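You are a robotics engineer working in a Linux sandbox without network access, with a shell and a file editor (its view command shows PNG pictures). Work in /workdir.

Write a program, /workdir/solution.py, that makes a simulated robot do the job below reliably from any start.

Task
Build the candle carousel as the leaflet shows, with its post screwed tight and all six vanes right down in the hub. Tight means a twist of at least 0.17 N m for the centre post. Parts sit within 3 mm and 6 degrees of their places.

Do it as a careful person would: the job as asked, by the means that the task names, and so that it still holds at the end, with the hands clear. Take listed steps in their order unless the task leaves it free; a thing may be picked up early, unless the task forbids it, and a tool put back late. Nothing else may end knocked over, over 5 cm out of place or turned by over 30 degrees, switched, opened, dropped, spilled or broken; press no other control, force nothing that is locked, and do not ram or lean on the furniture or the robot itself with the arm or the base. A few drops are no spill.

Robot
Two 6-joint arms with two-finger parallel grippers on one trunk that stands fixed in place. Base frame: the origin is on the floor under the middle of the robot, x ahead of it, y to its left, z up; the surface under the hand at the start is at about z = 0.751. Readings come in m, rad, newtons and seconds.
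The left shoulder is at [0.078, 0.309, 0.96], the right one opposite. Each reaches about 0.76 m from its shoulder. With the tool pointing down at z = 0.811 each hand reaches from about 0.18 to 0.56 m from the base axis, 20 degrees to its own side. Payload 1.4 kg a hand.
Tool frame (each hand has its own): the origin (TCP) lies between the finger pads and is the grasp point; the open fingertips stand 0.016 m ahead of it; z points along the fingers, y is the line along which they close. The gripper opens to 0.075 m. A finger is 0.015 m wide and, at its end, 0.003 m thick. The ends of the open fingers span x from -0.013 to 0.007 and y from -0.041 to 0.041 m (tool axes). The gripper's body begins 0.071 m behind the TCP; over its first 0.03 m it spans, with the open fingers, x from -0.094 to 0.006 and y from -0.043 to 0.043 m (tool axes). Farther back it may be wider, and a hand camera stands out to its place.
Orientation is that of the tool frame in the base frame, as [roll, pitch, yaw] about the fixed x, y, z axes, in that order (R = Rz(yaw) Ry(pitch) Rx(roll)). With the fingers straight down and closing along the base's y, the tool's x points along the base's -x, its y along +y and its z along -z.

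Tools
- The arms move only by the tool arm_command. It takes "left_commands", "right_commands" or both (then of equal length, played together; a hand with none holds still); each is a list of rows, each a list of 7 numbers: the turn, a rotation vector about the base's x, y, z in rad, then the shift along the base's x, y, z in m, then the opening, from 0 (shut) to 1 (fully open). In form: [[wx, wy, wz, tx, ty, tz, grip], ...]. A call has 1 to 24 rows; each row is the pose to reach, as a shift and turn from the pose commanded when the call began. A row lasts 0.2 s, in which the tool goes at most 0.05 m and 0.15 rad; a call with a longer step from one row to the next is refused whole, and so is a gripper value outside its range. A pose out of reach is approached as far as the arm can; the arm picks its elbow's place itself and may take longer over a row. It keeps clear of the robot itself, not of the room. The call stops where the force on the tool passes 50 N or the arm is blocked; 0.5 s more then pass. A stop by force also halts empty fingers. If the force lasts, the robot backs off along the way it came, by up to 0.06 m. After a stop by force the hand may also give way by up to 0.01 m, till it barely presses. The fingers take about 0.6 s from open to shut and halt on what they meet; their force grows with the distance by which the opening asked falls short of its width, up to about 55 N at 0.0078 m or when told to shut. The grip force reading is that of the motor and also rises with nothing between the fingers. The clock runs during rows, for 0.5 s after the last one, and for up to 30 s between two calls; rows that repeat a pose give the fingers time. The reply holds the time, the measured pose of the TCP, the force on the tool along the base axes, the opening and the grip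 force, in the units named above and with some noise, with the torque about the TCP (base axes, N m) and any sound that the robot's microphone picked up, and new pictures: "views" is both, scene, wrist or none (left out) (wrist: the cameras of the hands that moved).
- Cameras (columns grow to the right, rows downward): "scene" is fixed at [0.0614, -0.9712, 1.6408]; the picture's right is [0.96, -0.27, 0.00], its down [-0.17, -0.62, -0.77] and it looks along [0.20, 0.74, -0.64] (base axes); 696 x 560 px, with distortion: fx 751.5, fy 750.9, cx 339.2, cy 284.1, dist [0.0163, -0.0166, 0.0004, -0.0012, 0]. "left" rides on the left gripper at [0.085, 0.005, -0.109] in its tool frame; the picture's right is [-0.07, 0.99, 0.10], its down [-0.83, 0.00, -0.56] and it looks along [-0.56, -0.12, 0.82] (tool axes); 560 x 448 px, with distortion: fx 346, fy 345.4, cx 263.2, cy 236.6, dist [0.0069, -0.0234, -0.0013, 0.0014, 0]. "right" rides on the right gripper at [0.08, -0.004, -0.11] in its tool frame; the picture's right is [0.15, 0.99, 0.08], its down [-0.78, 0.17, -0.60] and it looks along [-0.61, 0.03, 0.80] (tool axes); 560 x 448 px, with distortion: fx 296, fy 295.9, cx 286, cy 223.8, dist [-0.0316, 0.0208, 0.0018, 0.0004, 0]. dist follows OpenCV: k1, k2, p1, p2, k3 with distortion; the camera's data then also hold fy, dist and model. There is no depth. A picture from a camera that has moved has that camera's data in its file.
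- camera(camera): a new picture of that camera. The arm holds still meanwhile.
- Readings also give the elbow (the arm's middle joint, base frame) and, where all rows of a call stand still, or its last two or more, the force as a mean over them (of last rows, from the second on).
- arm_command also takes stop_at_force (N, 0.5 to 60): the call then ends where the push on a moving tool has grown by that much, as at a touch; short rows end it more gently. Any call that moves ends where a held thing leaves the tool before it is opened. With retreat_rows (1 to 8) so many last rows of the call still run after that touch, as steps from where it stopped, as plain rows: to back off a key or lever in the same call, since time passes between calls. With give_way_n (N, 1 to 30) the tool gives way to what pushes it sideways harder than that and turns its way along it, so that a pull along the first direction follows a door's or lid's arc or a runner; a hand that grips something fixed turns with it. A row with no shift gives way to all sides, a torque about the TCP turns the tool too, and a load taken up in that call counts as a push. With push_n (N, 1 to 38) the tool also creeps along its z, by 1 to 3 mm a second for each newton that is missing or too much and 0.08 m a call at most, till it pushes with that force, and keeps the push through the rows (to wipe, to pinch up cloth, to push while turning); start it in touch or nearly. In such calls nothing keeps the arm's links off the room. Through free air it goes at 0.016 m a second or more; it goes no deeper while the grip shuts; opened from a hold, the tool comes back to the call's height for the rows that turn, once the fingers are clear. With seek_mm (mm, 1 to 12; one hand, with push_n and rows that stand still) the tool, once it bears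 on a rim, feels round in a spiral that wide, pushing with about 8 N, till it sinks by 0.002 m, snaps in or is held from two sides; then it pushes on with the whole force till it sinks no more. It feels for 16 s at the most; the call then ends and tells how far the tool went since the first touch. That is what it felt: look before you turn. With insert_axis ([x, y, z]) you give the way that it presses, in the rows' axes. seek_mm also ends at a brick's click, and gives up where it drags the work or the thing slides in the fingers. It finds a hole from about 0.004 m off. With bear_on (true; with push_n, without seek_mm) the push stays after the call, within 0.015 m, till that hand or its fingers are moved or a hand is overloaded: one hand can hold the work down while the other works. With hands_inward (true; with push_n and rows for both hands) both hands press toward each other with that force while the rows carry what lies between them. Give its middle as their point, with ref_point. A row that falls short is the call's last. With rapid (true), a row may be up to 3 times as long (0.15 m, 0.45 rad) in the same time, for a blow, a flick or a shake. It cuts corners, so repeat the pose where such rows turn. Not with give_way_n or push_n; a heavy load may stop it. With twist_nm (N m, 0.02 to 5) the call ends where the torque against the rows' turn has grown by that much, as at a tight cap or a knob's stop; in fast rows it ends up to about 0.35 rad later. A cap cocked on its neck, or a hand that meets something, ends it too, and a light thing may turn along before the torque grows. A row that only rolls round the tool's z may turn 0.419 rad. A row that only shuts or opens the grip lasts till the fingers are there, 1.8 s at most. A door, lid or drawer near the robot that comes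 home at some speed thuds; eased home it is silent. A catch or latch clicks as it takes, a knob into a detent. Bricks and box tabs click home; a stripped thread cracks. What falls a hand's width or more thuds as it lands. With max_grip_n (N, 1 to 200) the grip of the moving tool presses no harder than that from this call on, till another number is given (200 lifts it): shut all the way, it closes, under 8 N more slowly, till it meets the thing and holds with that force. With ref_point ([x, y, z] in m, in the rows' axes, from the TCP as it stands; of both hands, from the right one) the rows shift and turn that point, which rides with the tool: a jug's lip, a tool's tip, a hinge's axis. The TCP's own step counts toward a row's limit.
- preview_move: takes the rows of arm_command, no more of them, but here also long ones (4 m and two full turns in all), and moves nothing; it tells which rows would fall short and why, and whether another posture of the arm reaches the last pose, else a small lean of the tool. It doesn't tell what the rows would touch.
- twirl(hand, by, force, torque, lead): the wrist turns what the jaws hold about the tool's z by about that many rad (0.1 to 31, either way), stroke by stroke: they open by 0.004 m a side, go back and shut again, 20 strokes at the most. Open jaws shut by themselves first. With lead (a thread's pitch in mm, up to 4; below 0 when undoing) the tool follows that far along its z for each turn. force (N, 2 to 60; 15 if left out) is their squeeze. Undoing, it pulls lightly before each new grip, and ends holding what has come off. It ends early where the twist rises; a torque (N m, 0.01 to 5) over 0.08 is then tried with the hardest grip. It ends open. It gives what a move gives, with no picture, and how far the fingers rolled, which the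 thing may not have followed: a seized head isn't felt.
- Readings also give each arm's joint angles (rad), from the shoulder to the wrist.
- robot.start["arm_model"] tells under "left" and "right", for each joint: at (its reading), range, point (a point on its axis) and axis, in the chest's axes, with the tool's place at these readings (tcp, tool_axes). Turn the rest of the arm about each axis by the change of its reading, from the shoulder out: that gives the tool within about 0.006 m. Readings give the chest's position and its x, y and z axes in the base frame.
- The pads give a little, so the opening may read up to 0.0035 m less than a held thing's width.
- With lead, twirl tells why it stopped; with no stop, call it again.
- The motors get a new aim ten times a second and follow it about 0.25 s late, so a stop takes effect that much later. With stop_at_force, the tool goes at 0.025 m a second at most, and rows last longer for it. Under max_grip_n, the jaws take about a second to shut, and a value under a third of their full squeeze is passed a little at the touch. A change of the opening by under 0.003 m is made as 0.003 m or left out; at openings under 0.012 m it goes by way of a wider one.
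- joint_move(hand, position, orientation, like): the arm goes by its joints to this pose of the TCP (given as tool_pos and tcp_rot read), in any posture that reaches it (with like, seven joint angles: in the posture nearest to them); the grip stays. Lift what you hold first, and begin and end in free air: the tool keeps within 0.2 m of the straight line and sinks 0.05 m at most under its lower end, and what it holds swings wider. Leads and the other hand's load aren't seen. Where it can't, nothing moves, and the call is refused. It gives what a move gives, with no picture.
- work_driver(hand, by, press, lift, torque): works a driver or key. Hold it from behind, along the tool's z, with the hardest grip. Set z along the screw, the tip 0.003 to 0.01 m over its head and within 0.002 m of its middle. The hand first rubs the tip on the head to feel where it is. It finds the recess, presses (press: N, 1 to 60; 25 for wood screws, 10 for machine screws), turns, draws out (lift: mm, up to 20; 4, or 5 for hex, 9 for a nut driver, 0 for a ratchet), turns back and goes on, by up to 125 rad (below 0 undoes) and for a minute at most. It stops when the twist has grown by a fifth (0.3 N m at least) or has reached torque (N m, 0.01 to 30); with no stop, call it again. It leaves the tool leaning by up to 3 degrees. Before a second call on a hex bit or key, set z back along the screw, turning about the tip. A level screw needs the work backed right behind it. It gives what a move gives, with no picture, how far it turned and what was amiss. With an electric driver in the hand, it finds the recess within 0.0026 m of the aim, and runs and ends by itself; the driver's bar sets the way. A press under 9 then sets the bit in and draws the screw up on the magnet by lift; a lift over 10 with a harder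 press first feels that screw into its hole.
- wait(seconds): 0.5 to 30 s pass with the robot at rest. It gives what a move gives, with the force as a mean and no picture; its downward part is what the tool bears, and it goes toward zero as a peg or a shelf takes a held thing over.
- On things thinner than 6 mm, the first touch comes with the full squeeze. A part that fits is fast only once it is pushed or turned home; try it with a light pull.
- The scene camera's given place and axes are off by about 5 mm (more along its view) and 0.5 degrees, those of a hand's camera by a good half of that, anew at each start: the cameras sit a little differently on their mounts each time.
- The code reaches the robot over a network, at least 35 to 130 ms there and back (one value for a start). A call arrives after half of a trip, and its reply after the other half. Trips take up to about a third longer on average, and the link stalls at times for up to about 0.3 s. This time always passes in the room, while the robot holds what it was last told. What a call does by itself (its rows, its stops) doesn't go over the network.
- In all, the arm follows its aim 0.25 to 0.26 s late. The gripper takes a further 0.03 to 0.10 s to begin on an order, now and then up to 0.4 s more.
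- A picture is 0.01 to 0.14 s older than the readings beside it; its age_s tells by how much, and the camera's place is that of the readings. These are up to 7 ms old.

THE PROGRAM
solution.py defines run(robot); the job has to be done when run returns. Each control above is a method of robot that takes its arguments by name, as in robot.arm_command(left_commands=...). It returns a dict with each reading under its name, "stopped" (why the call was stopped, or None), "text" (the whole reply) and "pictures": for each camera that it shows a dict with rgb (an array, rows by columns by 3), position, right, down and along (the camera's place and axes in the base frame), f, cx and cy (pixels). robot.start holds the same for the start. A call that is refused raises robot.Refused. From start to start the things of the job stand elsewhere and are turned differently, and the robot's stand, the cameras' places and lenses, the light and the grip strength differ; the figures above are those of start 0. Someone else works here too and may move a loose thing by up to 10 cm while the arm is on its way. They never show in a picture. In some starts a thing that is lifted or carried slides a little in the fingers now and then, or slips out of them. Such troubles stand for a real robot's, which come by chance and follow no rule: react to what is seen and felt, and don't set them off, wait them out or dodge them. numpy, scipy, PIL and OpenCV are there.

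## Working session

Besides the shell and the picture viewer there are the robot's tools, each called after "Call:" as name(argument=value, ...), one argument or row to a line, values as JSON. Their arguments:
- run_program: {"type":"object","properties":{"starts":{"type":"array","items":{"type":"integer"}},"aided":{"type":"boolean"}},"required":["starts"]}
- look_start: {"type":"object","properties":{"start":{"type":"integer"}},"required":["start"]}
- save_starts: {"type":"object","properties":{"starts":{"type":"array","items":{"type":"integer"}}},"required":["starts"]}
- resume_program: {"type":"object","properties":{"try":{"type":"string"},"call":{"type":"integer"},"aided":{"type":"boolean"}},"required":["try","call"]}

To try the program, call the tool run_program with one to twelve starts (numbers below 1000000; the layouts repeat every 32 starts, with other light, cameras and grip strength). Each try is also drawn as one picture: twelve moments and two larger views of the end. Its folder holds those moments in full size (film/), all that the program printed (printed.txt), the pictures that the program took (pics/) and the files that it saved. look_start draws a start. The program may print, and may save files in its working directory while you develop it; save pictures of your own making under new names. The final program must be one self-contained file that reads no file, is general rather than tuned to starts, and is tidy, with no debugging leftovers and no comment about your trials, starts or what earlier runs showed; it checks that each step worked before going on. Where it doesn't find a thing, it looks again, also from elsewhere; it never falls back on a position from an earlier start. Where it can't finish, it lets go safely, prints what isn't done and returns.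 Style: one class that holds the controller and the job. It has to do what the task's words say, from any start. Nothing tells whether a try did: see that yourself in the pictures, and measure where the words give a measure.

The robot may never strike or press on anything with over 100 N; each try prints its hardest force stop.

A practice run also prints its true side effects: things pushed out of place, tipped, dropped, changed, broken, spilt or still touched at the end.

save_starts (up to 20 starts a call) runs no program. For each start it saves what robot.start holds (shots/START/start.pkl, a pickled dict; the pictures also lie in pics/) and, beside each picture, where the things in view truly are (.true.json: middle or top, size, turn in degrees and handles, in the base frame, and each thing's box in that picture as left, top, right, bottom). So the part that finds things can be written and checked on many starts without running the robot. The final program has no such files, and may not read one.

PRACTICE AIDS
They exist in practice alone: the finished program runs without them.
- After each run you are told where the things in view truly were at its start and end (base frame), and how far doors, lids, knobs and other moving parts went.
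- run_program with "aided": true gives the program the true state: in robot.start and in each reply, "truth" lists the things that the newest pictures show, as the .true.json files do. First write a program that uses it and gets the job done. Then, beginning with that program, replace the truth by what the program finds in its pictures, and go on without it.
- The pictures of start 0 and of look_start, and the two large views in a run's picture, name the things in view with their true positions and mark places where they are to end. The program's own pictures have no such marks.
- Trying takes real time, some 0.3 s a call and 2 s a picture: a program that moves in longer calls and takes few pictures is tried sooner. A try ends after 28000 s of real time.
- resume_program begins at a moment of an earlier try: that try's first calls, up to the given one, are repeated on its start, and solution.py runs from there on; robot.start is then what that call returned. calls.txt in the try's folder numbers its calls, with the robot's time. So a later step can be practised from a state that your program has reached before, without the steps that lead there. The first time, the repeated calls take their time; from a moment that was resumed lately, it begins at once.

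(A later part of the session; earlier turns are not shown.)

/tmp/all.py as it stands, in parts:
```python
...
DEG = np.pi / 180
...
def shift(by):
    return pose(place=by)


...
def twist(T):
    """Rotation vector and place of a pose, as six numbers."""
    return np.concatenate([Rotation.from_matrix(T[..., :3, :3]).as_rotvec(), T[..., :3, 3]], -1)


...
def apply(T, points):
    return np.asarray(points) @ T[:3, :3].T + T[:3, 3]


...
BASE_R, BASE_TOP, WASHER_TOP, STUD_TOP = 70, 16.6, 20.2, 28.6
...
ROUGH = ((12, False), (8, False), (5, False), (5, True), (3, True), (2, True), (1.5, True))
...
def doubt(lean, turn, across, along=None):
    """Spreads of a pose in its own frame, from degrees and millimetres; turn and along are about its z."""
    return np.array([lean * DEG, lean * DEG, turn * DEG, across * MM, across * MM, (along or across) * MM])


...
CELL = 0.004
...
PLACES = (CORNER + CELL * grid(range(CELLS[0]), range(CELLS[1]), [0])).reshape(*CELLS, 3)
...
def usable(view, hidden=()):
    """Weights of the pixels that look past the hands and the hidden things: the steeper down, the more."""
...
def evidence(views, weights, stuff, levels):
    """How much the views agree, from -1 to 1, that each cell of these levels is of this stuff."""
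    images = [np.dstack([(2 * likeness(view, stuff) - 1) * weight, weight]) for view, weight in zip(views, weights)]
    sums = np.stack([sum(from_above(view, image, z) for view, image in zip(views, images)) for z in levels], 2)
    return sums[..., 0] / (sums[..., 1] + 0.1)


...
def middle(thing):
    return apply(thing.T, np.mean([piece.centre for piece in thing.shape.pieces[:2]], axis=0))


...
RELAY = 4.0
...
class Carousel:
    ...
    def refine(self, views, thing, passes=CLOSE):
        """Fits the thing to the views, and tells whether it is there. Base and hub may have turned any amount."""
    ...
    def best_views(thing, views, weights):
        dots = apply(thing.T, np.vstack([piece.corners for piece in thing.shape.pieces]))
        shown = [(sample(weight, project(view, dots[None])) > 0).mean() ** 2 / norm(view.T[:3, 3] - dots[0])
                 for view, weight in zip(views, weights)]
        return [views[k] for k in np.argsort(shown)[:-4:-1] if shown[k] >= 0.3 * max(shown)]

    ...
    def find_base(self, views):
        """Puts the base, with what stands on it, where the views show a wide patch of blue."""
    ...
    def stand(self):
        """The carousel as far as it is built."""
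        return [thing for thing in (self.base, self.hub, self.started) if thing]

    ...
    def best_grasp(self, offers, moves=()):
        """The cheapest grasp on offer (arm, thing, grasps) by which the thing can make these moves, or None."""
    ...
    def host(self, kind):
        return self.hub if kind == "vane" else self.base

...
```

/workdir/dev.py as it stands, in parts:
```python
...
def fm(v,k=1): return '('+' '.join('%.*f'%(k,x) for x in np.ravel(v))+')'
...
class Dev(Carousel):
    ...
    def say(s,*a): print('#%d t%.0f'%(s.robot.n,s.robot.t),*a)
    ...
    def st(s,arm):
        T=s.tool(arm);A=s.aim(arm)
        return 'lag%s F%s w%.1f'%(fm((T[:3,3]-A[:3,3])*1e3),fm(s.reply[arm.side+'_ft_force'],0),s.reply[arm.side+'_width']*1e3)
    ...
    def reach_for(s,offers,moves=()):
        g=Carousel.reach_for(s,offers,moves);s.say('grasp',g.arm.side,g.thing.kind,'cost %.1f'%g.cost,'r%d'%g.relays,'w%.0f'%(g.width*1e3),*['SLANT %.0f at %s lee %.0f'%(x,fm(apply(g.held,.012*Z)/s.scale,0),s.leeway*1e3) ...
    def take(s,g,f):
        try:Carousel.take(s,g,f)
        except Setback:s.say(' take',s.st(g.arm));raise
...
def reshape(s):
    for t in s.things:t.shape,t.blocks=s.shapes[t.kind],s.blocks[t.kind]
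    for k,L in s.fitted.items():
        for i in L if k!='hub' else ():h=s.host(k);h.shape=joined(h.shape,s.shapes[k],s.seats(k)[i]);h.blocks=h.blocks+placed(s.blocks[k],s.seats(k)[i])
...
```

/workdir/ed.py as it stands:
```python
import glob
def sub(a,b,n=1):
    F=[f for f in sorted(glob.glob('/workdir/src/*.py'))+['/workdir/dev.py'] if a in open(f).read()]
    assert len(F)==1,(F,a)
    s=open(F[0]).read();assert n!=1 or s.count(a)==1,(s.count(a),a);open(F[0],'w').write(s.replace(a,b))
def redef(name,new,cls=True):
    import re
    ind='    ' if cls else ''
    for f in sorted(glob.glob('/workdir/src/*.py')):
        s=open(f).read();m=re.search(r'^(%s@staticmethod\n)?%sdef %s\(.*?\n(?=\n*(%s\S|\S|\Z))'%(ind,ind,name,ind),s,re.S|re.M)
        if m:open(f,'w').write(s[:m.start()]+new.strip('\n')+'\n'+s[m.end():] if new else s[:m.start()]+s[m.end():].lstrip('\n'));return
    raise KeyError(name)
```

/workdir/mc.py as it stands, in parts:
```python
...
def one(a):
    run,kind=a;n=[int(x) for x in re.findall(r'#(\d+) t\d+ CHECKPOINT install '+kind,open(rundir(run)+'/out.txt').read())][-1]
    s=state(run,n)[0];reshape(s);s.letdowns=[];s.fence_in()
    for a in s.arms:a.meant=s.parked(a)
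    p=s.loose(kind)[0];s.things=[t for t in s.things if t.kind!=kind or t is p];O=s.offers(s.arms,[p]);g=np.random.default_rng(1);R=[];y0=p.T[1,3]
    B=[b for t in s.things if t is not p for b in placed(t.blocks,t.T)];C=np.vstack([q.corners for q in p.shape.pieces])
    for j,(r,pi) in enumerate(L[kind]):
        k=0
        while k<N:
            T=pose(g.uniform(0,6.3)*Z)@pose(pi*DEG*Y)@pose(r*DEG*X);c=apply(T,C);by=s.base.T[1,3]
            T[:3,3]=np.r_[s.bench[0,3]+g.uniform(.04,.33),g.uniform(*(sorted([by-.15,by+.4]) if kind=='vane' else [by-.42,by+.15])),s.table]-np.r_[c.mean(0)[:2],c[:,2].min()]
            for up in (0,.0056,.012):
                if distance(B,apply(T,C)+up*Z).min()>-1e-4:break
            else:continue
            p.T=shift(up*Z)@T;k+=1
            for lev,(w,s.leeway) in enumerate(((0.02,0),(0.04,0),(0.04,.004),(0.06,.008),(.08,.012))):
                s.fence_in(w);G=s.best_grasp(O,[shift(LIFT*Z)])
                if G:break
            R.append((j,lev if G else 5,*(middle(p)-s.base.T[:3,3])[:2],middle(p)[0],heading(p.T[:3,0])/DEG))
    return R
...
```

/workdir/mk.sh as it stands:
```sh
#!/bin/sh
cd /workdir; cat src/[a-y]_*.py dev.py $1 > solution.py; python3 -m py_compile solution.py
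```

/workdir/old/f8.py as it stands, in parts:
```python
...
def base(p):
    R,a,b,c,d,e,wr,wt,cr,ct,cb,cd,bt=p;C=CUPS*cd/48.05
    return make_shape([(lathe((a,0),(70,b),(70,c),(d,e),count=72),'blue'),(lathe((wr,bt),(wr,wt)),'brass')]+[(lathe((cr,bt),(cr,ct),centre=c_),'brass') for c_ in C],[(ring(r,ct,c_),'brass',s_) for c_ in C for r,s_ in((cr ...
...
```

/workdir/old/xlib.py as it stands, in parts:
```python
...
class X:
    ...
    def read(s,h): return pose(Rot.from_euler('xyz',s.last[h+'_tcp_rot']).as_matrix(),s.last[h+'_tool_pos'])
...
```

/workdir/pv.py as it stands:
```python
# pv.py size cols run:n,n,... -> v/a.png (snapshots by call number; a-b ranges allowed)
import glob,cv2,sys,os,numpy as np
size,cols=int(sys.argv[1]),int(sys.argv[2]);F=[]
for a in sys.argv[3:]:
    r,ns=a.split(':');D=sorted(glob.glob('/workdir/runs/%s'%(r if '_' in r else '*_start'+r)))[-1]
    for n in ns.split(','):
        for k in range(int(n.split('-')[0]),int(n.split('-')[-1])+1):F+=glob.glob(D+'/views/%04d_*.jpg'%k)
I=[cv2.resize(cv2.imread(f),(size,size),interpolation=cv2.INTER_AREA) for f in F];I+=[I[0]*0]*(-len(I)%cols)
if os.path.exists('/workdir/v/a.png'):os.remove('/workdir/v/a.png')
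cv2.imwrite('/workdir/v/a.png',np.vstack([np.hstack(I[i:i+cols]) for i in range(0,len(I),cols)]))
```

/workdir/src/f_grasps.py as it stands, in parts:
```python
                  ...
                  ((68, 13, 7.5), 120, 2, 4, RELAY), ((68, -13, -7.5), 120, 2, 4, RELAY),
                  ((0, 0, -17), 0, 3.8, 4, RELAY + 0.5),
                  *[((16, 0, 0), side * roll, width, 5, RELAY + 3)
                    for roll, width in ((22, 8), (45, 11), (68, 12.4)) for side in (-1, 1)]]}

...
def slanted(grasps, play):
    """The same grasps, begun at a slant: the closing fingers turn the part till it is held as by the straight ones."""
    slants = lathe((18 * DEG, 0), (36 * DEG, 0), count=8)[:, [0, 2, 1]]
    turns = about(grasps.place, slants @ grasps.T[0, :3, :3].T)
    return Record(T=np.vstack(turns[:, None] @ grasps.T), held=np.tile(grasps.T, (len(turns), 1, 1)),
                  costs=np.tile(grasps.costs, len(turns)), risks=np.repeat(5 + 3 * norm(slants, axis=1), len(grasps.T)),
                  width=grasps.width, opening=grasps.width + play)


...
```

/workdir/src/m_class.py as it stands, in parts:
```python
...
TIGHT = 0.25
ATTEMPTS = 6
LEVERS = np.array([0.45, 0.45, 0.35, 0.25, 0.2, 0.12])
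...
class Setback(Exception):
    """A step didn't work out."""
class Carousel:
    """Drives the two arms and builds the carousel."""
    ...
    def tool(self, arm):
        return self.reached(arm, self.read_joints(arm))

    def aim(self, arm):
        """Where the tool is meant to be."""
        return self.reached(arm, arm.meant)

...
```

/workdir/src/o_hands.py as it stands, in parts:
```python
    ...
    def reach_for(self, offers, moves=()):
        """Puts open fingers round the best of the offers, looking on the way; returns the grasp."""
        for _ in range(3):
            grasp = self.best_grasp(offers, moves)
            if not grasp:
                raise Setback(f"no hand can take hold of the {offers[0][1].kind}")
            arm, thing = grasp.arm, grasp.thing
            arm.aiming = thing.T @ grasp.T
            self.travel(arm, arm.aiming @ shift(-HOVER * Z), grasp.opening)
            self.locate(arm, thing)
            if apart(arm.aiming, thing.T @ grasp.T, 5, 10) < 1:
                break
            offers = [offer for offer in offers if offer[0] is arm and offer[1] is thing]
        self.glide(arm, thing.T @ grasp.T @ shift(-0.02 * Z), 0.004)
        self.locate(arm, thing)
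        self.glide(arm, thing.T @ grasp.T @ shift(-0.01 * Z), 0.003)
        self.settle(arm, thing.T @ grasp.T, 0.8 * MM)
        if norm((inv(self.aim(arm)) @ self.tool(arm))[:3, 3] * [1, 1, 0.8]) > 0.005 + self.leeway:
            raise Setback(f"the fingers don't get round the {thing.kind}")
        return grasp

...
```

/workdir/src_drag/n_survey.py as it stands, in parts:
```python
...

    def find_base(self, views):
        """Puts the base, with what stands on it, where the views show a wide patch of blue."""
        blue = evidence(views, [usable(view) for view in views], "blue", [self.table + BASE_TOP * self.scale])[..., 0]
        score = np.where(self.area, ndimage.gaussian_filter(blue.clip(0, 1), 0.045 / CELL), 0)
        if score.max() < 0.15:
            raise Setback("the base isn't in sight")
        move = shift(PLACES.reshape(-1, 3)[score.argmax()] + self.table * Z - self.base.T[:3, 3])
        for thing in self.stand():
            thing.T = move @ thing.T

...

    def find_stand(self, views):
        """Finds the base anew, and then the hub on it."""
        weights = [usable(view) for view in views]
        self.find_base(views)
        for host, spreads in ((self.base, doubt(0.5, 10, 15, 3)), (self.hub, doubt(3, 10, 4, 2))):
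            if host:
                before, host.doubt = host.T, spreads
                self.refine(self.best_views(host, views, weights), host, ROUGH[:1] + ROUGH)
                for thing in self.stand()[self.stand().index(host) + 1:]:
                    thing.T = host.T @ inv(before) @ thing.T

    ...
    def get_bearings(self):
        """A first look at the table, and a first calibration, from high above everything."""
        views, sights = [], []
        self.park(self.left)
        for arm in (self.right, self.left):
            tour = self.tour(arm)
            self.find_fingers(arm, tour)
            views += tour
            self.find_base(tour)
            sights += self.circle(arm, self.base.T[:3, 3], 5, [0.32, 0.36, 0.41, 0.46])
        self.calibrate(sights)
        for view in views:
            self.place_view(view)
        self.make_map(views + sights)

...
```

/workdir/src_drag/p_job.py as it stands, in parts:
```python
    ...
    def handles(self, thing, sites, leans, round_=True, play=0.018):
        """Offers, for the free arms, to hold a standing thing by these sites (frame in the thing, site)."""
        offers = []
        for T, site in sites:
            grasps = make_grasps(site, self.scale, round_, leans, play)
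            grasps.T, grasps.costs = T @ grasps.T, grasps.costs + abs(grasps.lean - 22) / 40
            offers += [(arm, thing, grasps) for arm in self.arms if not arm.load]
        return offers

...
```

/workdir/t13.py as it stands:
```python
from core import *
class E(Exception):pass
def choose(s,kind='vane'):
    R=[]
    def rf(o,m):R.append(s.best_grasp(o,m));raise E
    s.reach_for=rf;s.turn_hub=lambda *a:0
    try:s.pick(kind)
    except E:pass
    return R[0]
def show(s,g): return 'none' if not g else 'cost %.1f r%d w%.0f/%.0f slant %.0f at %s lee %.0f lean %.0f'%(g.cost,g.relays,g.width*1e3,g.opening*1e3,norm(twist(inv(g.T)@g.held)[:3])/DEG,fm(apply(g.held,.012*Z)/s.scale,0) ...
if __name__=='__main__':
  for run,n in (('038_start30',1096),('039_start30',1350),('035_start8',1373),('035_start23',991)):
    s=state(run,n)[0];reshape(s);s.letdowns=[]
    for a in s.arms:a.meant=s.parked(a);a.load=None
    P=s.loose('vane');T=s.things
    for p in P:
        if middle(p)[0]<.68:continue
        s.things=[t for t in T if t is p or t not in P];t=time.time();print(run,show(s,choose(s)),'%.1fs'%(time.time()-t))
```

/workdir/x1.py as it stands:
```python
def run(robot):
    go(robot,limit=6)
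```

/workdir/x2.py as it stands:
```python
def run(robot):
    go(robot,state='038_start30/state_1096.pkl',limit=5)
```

```bash
cd /workdir && export OMP_NUM_THREADS=1 && cat > e4.py <<'EOF'
from ed import *
sub('''                  ((0, 0, -17), 0, 3.8, 4, RELAY + 0.5),
                  *[((16, 0, 0), side * roll, width, 5, RELAY + 3)
                    for roll, width in ((22, 8), (45, 11), (68, 12.4)) for side in (-1, 1)]]}''','''                  ((0, 0, -17), 0, 3.8, 4, RELAY + 0.5), ((55, 0, 0), 30, 36, 4, RELAY + 2),
                  *[((x, 0, 0), side * roll, width, 4, RELAY + 3) for x in (11, 23)
                    for roll, width in ((22, 8), (45, 11), (68, 12.4)) for side in (-1, 1)]]}''')
EOF
python3 e4.py; python3 t13.py; python3 - <<'EOF'
s=open('/workdir/mc.py').read()
s=s.replace('from core import *','from t13 import *').replace('g.uniform(.04,.33)','g.uniform(.04,.38)')
a=s.index('            for lev,(w');b=s.index('            R.append')
s=s[:a]+"            G=choose(s,kind);lev=0 if not G else int(norm(G.T-G.held)>1e-3) if not s.leeway else 1+int(s.leeway/.0029)\n"+s[b:]
s=s.replace("middle(p)[0],heading","min(norm((middle(p)-a.shoulder)[:2]) for a in s.arms),heading")
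open('/workdir/mc.py','w').write(s)
EOF
time python3 mc.py vane 12
```

```text
038_start30 cost 16.6 r2 w47/57 slant 18 at (75 1 -2) lee 6 lean 46 4.4s
039_start30 cost 21.1 r2 w12/32 slant 36 at (12 0 -0) lee 3 lean 50 4.3s
035_start8 cost 17.6 r2 w2/12 slant 36 at (69 13 7) lee 3 lean 49 3.9s
035_start8 cost 12.0 r1 w2/22 slant 18 at (69 -13 -7) lee 0 lean 60 1.5s
035_start23 cost 11.4 r1 w2/22 slant 18 at (67 -13 -7) lee 0 lean 49 1.5s
vane (-29, 13) [57 15  0  0  0  0]
vane (150, -4) [60 12  0  0  0  0]
vane (-90, -12) [63  9  0  0  0  0]
vane (100, -10) [46 26  0  0  0  0]
real	3m9.805s
user	5m36.939s
sys	0m0.262s
```

```bash
cd /workdir && python3 - <<'EOF'
from ed import *
sub('np.repeat(5 + 3 * norm','np.repeat(8 + 3 * norm')
EOF
./mk.sh x2.py
```

```text
(no output)
```

Call:
resume_program(
  try="038_start30",
  call=1096,
  aided=true,
)

```text
start 30: the program ran to its end; ended at 2836 s after 344 calls; force stops 0; side effects: carousel hub is still touched; carousel vane is still touched; picture: runs/040_start30/film.png
truly, at the start (base frame, m): carousel base middle [0.515, 0.125, 0.776], turned 111.0 degrees; thin red candle middle [0.444, -0.079, 0.816], turned -26.0 degrees; thin red candle middle [0.442, -0.13, 0.816], turned -159.0 degrees; thin red candle middle [0.44, -0.181, 0.816], turned -170.0 degrees; thin red candle middle [0.438, -0.233, 0.816], turned -163.0 degrees; vane hub middle [0.552, -0.08, 0.783], turned -132.0 degrees; wooden vane middle [0.471, 0.497, 0.792], turned -99.0 degrees; wooden vane middle [0.557, 0.483, 0.792], turned -99.0 degrees; wooden vane middle [0.68, 0.482, 0.777], turned -113.0 degrees; wooden vane middle [0.45, 0.368, 0.792], turned -99.0 degrees; wooden vane middle [0.535, 0.353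, 0.792], turned -99.0 degrees; wooden vane middle [0.621, 0.339, 0.792], turned -99.0 degrees; centre post middle [0.607, -0.193, 0.851], turned -161.0 degrees; mould half middle [0.538, -0.447, 0.808], turned -8.0 degrees; carousel post board middle [0.528, -0.159, 0.774], turned -92.0 degrees; vane board middle [0.546, 0.416, 0.776], turned -99.0 degrees
truly, at the end (base frame, m): carousel base middle [0.46, 0.101, 0.776], turned 110.0 degrees; thin red candle middle [0.411, 0.124, 0.819], turned 37.0 degrees; thin red candle middle [0.482, 0.149, 0.819], turned 173.0 degrees; thin red candle middle [0.437, 0.053, 0.819], turned -97.0 degrees; thin red candle middle [0.508, 0.079, 0.819], turned -37.0 degrees; vane hub middle [0.459, 0.101, 0.936], turned -24.0 degrees; wooden vane middle [0.513, 0.076, 0.95], turned -24.0 degrees; wooden vane middle [0.453, 0.16, 0.951], turned 96.0 degrees; wooden vane middle [0.411, 0.066, 0.947], turned -144.0 degrees; wooden vane middle [0.507, 0.136, 0.952], turned 37.0 degrees; wooden vane middle [0.465, 0.041, 0.947], turned -84.0 degrees; wooden vane middle [0.405, 0.125, 0.948], turned 155.0 degrees; centre post middle [0.459, 0.101, 0.862], turned -37.0 degrees; carousel post board middle [0.528, -0.159, 0.774], turned -92.0 degrees; carousel leaflet middle [0.808, 0.091, 0.891], turned -93.0 degrees; vane board middle [0.544, 0.416, 0.776], turned -99.0 degrees
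```

```bash
cd /workdir && ./lr 040_start30 0 2000 'locate hub|map 6|meas' | head -70
```

```text
#1096 CHECKPOINT install vane
#1103 grasp left hub cost 1.3 r0 w0 SLANT 30 at (18 -1 2) lee 6 lean 30 slack 0.41 lag(0.7 -0.2 -0.1) F(0 -1 0) w0.0
#1115 grasp left hub cost 1.3 r0 w0 SLANT 150 at (20 0 2) lee 6 lean 23 slack 0.51 lag(0.0 0.4 -0.2) F(0 0 1) w0.0
#1122 locate vane (0.6 -0.2 0.2)d (-2.3 -0.2 4.2)mm m0.98 err(23 -16 -0) tilt 35/33 dyaw -2
#1124 locate vane (0.9 0.1 0.4)d (-0.7 -2.1 -1.2)mm m0.95 err(21 -15 -0) tilt 34/33 dyaw -1
Setback: the fingers don't get round the vane.
#1134 at install > fetch > pick > reach_for > reach_for
 vane (0.71 0.47 0.78) 0.98 err(23 -16 -1) tilt 35/33 dyaw -2
#1179 locate vane (0.4 -0.1 -0.4)d (2.5 0.0 1.3)mm m0.98 err(22 -18 0) tilt 34/33 dyaw -2
#1181 locate vane (0.7 0.1 0.5)d (-2.0 -2.7 -0.8)mm m0.95 err(21 -16 1) tilt 34/33 dyaw -2
Setback: the fingers don't get round the vane.
#1191 at install > fetch > pick > reach_for > reach_for
 vane (0.71 0.46 0.78) 0.90 err(22 -17 -0) tilt 34/33 dyaw -2
#1236 locate vane (1.6 -0.0 0.8)d (-1.3 -0.6 -1.0)mm m0.88 err(22 -15 -1) tilt 33/33 dyaw -1
#1238 locate vane (-0.3 0.2 -0.4)d (0.4 -0.3 0.8)mm m0.91 err(22 -15 -0) tilt 33/33 dyaw -2
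#1247 grasp left vane cost 24.3 r2 w12 SLANT 36 at (12 0 -0) lee 0 lean 66 slack 0.13 lag(1.0 -0.3 2.7) F(-2 -0 1) w31.9
#1249 take lag(2.9 -1.1 1.1) F(1 -1 0) w32.0
Setback: the fingers missed the vane.
#1249 at install > fetch > pick > take > take
 hub (0.43 0.04 0.95) 0.13 err(-20 -19 1) tilt 4/3
 vane (0.70 0.47 0.78) 0.90 err(19 -17 -0) tilt 84/83 dyaw -2
Setback: the hub isn't where it was seen.
#1295 at install > fetch > pick > turn_hub > reach_for > reach_for > locate > locate
 vane (0.70 0.47 0.78) 0.98 err(20 -18 -2) tilt 84/83 dyaw -2
#1351 grasp left hub cost 1.7 r0 w0 SLANT 90 at (20 1 2) lee 0 lean 23 slack 0.51 lag(-0.2 0.4 -0.1) F(0 1 0) w0.0
#1363 grasp left hub cost 1.8 r0 w0 SLANT 90 at (20 -1 2) lee 0 lean 23 slack 0.29 lag(0.1 -0.2 -0.1) F(-3 1 -1) w0.0
#1370 locate vane (-0.2 -0.2 0.4)d (-1.2 -1.1 -0.6)mm m0.94 err(21 -17 -2) tilt 84/83 dyaw -2
#1372 locate vane (0.8 1.2 -0.9)d (-1.9 0.0 3.2)mm m0.78 err(24 -17 -1) tilt 83/83 dyaw -3
#1374 grasp left vane cost 5.6 r1 w2 lean 108 slack 0.42 lag(-0.4 0.4 -1.3) F(-2 0 0) w20.0
#1378 held (-0.1 -0.8 0.5)d (0.2 0.3 1.0)mm m0.95 lag(-1.1 1.1 -4.2) F(1 0 -0) w1.1
#1382 held (-0.1 -0.3 0.2)d (0.1 0.1 -0.0)mm m0.83 lag(0.1 0.5 -2.2) F(-2 2 0) w1.1
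#1384 locate vane (0.2 0.3 -0.1)d (-0.9 -1.0 -0.8)mm m0.89 err(5 -13 0) tilt 61/61 dyaw -2
#1386 locate vane (0.0 -0.0 -0.1)d (-0.3 0.6 0.3)mm m0.90 err(5 -13 -0) tilt 61/61 dyaw -2
#1388 grasp right vane cost 3.7 r0 w4 lean 38 slack 0.83 lag(-0.2 0.4 -0.3) F(-1 0 -0) w22.0
#1393 held (0.2 0.2 0.2)d (-2.0 -0.5 1.0)mm m0.93 lag(0.7 0.5 -0.5) F(0 -0 0) w3.1
#1393 seat 5 cost 3.3
#1395 held (-0.1 -0.0 -0.0)d (-0.1 0.1 -0.1)mm m0.91 lag(1.1 -0.4 2.4) F(0 -0 0) w3.1
#1440 at install > push_home > follow > play > send
#1440 END real 709 cpu 105 {'post': 1, 'candle': 4, 'hub': 1, 'vane': 5}
```

```bash
cd /workdir && ./lr 040_start30 1285 1296; ./lr 040_start30 1395 1441;  python3 pv.py 400 4 30:1124,1181,1238,1295
```

```text
#1293 map 6 missing {} edge 0.35 base (0.432 0.080 0.757) 0.10
 hub (0.43 0.04 0.95) 0.13 err(-20 -19 1) tilt 4/3
 vane (0.70 0.47 0.78) 0.90 err(19 -17 -0) tilt 84/83 dyaw -2
#1295 locate hub (0.0 -0.0 0.0)d (0.0 0.0 0.0)mm m0.26 err(-20 -19 1) tilt 4/3
Setback: the hub isn't where it was seen.
#1295 at install > fetch > pick > turn_hub > reach_for > reach_for > locate > locate
#1395 held (-0.1 -0.0 -0.0)d (-0.1 0.1 -0.1)mm m0.91 lag(1.1 -0.4 2.4) F(0 -0 0) w3.1
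#1396 locate hub (-0.5 1.4 1.2)d (0.3 2.1 -0.8)mm m0.86 err(10 -11 -4) tilt 3/3
#1399 meas vane h36.7 (0.5 -1.5) (0.9 0.2 -1.2) m0.91 0.81 lag(1.1 -0.4 2.2) F(-1 -0 -1) w3.1 P-20
#1402 meas vane h22.3 (-0.0 -2.2) (0.3 -0.3 0.7) m0.93 0.76 lag(-0.3 -0.1 -0.5) F(2 3 1) w3.1 P-20
#1410 meas vane h18.7 (0.5 -0.6) (1.6 1.0 -2.7) m0.91 0.77 lag(0.3 -0.2 0.6) F(1 0 0) w3.1 P-18
#1415 meas vane h22.7 (0.2 1.5) (0.7 -0.6 9.2) m0.91 0.81 lag(-0.0 0.4 0.4) F(-0 1 -0) w3.1 P-27
#1421 meas vane h19.8 (-0.2 0.4) (0.0 0.2 0.3) m0.90 0.74 lag(-0.1 0.1 -0.6) F(1 2 0) w3.1 P-27
#1424 meas vane h18.1 (0.2 -0.7) (1.5 -2.6 -1.8) m0.95 0.74 lag(-1.1 0.8 4.7) F(-1 1 2) w3.1 P-25
#1427 meas vane h18.1 (0.1 -0.7) (1.4 -2.6 -2.0) m0.94 0.75 lag(-1.1 0.8 4.7) F(0 0 2) w3.1 P-25
#1430 meas vane h15.3 (0.2 -0.6) (-0.6 -0.7 -0.1) m0.95 0.77 lag(-1.9 -1.0 12.0) F(-1 -1 10) w3.1 P-25
#1433 meas vane h12.2 (0.1 -0.4) (-0.5 1.0 -0.3) m0.93 0.80 lag(-3.3 -0.8 10.3) F(-1 -2 18) w3.1 P-25
#1436 meas vane h1.2 (0.0 -0.4) (-0.1 -0.1 -0.4) m0.95 0.80 lag(-2.4 -1.5 -1.9) F(-0 -0 22) w3.1 P-25
#1439 meas vane h1.1 (-0.1 -0.4) (-0.0 0.3 -0.6) m0.93 0.80 lag(-1.3 -0.0 -3.6) F(0 0 26) w3.1 P-25
 !#1440 arm_command stopped in row 20 (right hand): the arm was blocked (hand on something outside); the commanded pose is now the measured one
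Setback: stopped in row 20 (right hand): the arm was blocked (hand on something outside); the commanded pose is now the measured one.
#1440 at install > push_home > follow > play > send
#1440 END real 709 cpu 105 {'post': 1, 'candle': 4, 'hub': 1, 'vane': 5}
```

View /workdir/v/a.png

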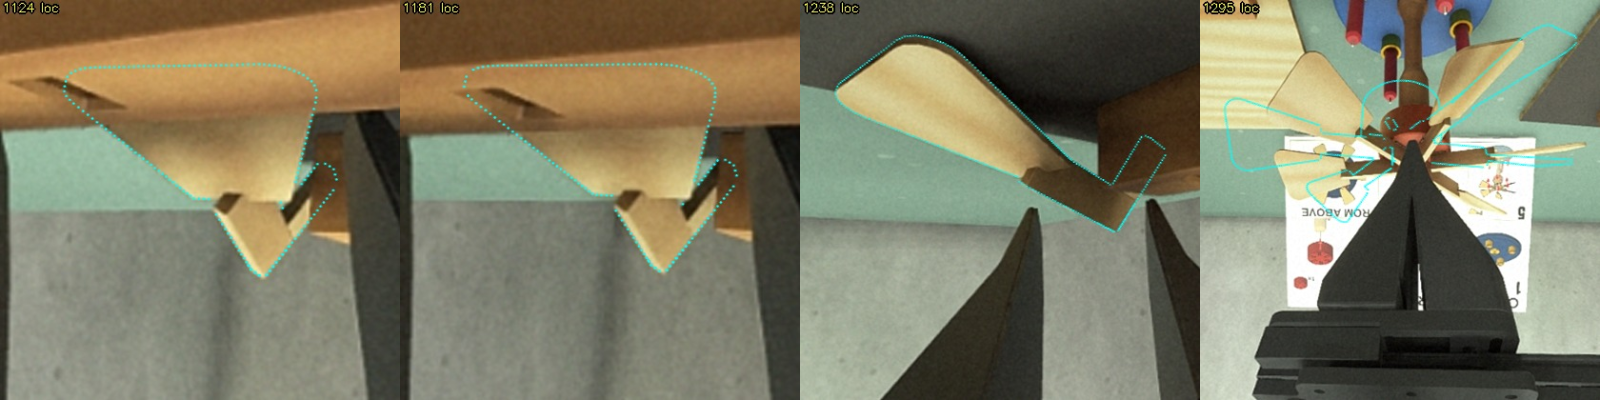

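```bash
cd /workdir && grep -h " map " runs/03[6-9]*/out.txt runs/04*/out.txt | awk '{print $NF}' | sort -n | head -14 | tr '\n' ' '; echo; grep -h "^      hub" runs/03[6-9]*/out.txt runs/04*/out.txt | awk '{print $5}' | sort -n | head -14 | tr '\n' ' '; echo; grep -n "def slide_onto" -A22 src/e_search.py src/c_vision.py | cut -d- -f3-; cat mt.py
```

```text
0.10 0.66 0.67 0.70 0.70 0.74 0.74 0.75 0.75 0.76 0.77 0.77 0.77 0.78 
0.06 0.13 0.13 0.96 0.96 
src/c_vision.py:234:def slide_onto(view, thing, stuff, reach):
    """Moves the thing across the picture, by up to reach pixels, onto the best patch of its stuff."""
    inner = silhouette(view, [thing], stuff)
    outer = cv2.dilate(inner, np.ones((11, 11), np.uint8))
    x, y, w, h = cv2.boundingRect(outer)
    if w == 0:
        return
    evidence = (likeness(view, stuff) - 0.5) * view.valid * (1 - silhouette(view, view.hands))
    evidence = np.pad(evidence.astype(np.float32), reach)[y:y + h + 2 * reach, x:x + w + 2 * reach]
    score = cv2.matchTemplate(evidence, (2.0 * inner - outer).astype(np.float32)[y:y + h, x:x + w], cv2.TM_CCORR)
    middle = np.array([x + w / 2, y + h / 2])
    old, new = rays(view, [middle, middle + cv2.minMaxLoc(score)[3] - reach])
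    thing.T = about(view.T[:3, 3], np.cross(old, new)) @ thing.T


def spin_onto(views, thing, span):
    """Turns the thing about its own axis, within this span, till its pieces and marks show their stuffs."""
    angles = np.arange(-span / 2, span / 2, 2 * DEG)
    turns, score = pose(angles[:, None] * Z), -0.1 * abs(angles)
    for item in thing.shape.pieces + thing.shape.marks:
        dots = (item.corners + item.corners.mean(0)) / 2 @ np.swapaxes(turns[:, :3, :3], 1, 2)
        for view in views if item.stuff else ():
            score += item.sign * likeness(view, item.stuff, project(view, apply(thing.T, dots))).mean(1)
from core import *
import re,multiprocessing as mp
def one(D):
    L=open(D+'/out.txt').read();c=[int(x) for x in re.findall(r'#(\d+) t\d+ cal',L)];n=[x for x in map(int,re.findall(r'#(\d+) t\d+ CHECKPOINT',L)) if len(c)>1 and x>c[1] and os.path.exists(D+'/state_%d.pkl'%x)]
    if not n:return ''
    o=[]
    for st,rng in ((c[0],(0,c[0])),(n[0],(c[1]+1,c[1]+35))):
        s,V,TR=state(D[5:],st,rng);reshape(s);s.started=None
        try:s.make_map(V)
        except Setback as e:o.append(str(e))
        o.append('|')
        for k in FITS:
            if len(s.loose(k))<s.lacking(k):o.append('MISS %d %s'%(s.lacking(k)-len(s.loose(k)),k))
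            for t in s.loose(k):
                c_=s.spot(t,CEN[k]);u=min(named(TR,NAMES[k]),key=lambda u:norm(u['centre']-c_))
                if norm(u['centre']-c_)>.035 or abs(angle(t.T[:3,2],Z)/DEG-u['tilt'])>12 or k=='vane' and abs(wrap(heading(t.T[:3,0])-u['yaw']*DEG))>.2:o.append('BAD %s %s m%.2f f%.2f %s'%(k,fm(c_,2),t.match,t.fill,Dev.vs(s,t,TR)))
            if s.loose(k):o.append('%s%.0f/%.0f'%(k[0],100*min(t.match for t in s.loose(k)),100*min(t.fill for t in s.loose(k))))
    return D[5:]+' '+' '.join(o)
if __name__=='__main__':
    with mp.Pool(2) as p:print('\n'.join(x for x in p.map(one,sorted(glob.glob('runs/%s*'%sys.argv[1])),1) if x and(len(sys.argv)<3 or re.search('MISS|BAD|sight',x))))
```

```bash
cd /workdir && export OMP_NUM_THREADS=1 && cat > e5.py <<'EOF'
from ed import *
redef('find_base','''
    def guess_base(self, views):
        """The base's pose, shifted to where the views show a wide patch of blue."""
        blue = evidence(views, [usable(view) for view in views], "blue", [self.table + BASE_TOP * self.scale])[..., 0]
        score = np.where(self.area, ndimage.gaussian_filter(blue.clip(0, 1), 0.045 / CELL), 0)
        if score.max() < 0.15:
            raise Setback("the base isn't in sight")
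        return shift(PLACES.reshape(-1, 3)[score.argmax()] + self.table * Z - self.base.T[:3, 3]) @ self.base.T
''')
redef('find_stand','''
    def find_host(self, host, starts, spreads, views):
        """Fits base or hub to the views from the best of these poses; what stands on it goes along."""
        weights, before, tries = [usable(view) for view in views], host.T, []
        host.doubt = spreads
        for host.T in starts:
            self.refine(self.best_views(host, views, weights), host, ROUGH[:1] + ROUGH)
            tries.append((host.match, host.T))
        host.match, found = max(tries, key=lambda t: t[0])
        host.T = before
        if host.match < 0.4:
            raise Setback(f"the {host.kind} isn't in sight")
        for thing in self.stand()[self.stand().index(host):]:
            thing.T = found @ inv(before) @ thing.T

    def find_stand(self, views):
        """Finds the base anew, and then the hub on it."""
        self.find_host(self.base, [self.base.T, self.guess_base(views)], doubt(0.5, 10, 15, 3), views)
        if self.hub:
            self.find_host(self.hub, [self.hub.T], doubt(3, 10, 4, 2), views)
''')
sub('''            self.find_base(tour)
''','''            self.base.T = self.guess_base(tour)
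''')
sub('''            grasps.T, grasps.costs = T @ grasps.T, grasps.costs + abs(grasps.lean - 22) / 40
''','''            grasps.T = grasps.held = T @ grasps.T
            grasps.costs += abs(grasps.lean - 22) / 40
''')
sub('ATTEMPTS = 6','ATTEMPTS = 10')
sub('''        if norm((inv(self.aim(arm)) @ self.tool(arm))[:3, 3] * [1, 1, 0.8]) > 0.005 + self.leeway:
''','''        failures = sum(norm((T - arm.aiming)[:3, 3]) < 0.07 for T in self.letdowns)
        allowed = 0.005 + self.leeway + 0.003 * min(failures, 2) * (middle(thing)[2] < self.table + 0.03)
        if norm((inv(self.aim(arm)) @ self.tool(arm))[:3, 3] * [1, 1, 0.8]) > allowed:
''')
sub('''        g=Carousel.reach_for(s,offers,moves);''','''        try:g=Carousel.reach_for(s,offers,moves)
        except Setback:s.say(' reach',*[s.st(a) for a in s.arms if a.aiming is not None]);raise
        ''')
sub('''    def take(s,g,f):''','''    def best_grasp(s,o,m=()):
        g=Carousel.best_grasp(s,o,m)
        if g and sys._getframe(1).f_code.co_name=='reach_for' and g.cost>9:s.say(' try cost %.1f w%.0f/%.0f slant %.0f at %s lee %.0f'%(g.cost,g.width*1e3,g.opening*1e3,norm(twist(inv(g.T)@g.held)[:3])/DEG,fm(apply(g.held,.012*Z)/s.scale,0),s.leeway*1e3))
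        return g
    def take(s,g,f):''')
sub("""*['SLANT %.0f at %s lee %.0f'%(x,fm(apply(g.held,.012*Z)/s.scale,0),s.leeway*1e3) for x in [norm(twist(inv(g.T)@g.held)[:3])/DEG] if x>1 or s.leeway],""","")
EOF
python3 e5.py && echo 'def run(robot):
    go(robot,limit=9)' > x1.py && ./mk.sh x1.py && time python3 mt.py 038 bad
```

```text
038_start29 | p94/100 c60/83 h99/100 v92/98 | p93/100 MISS 1 candle c78/100 h100/100 v94/98
real	1m38.821s
user	2m51.883s
sys	0m2.475s
```

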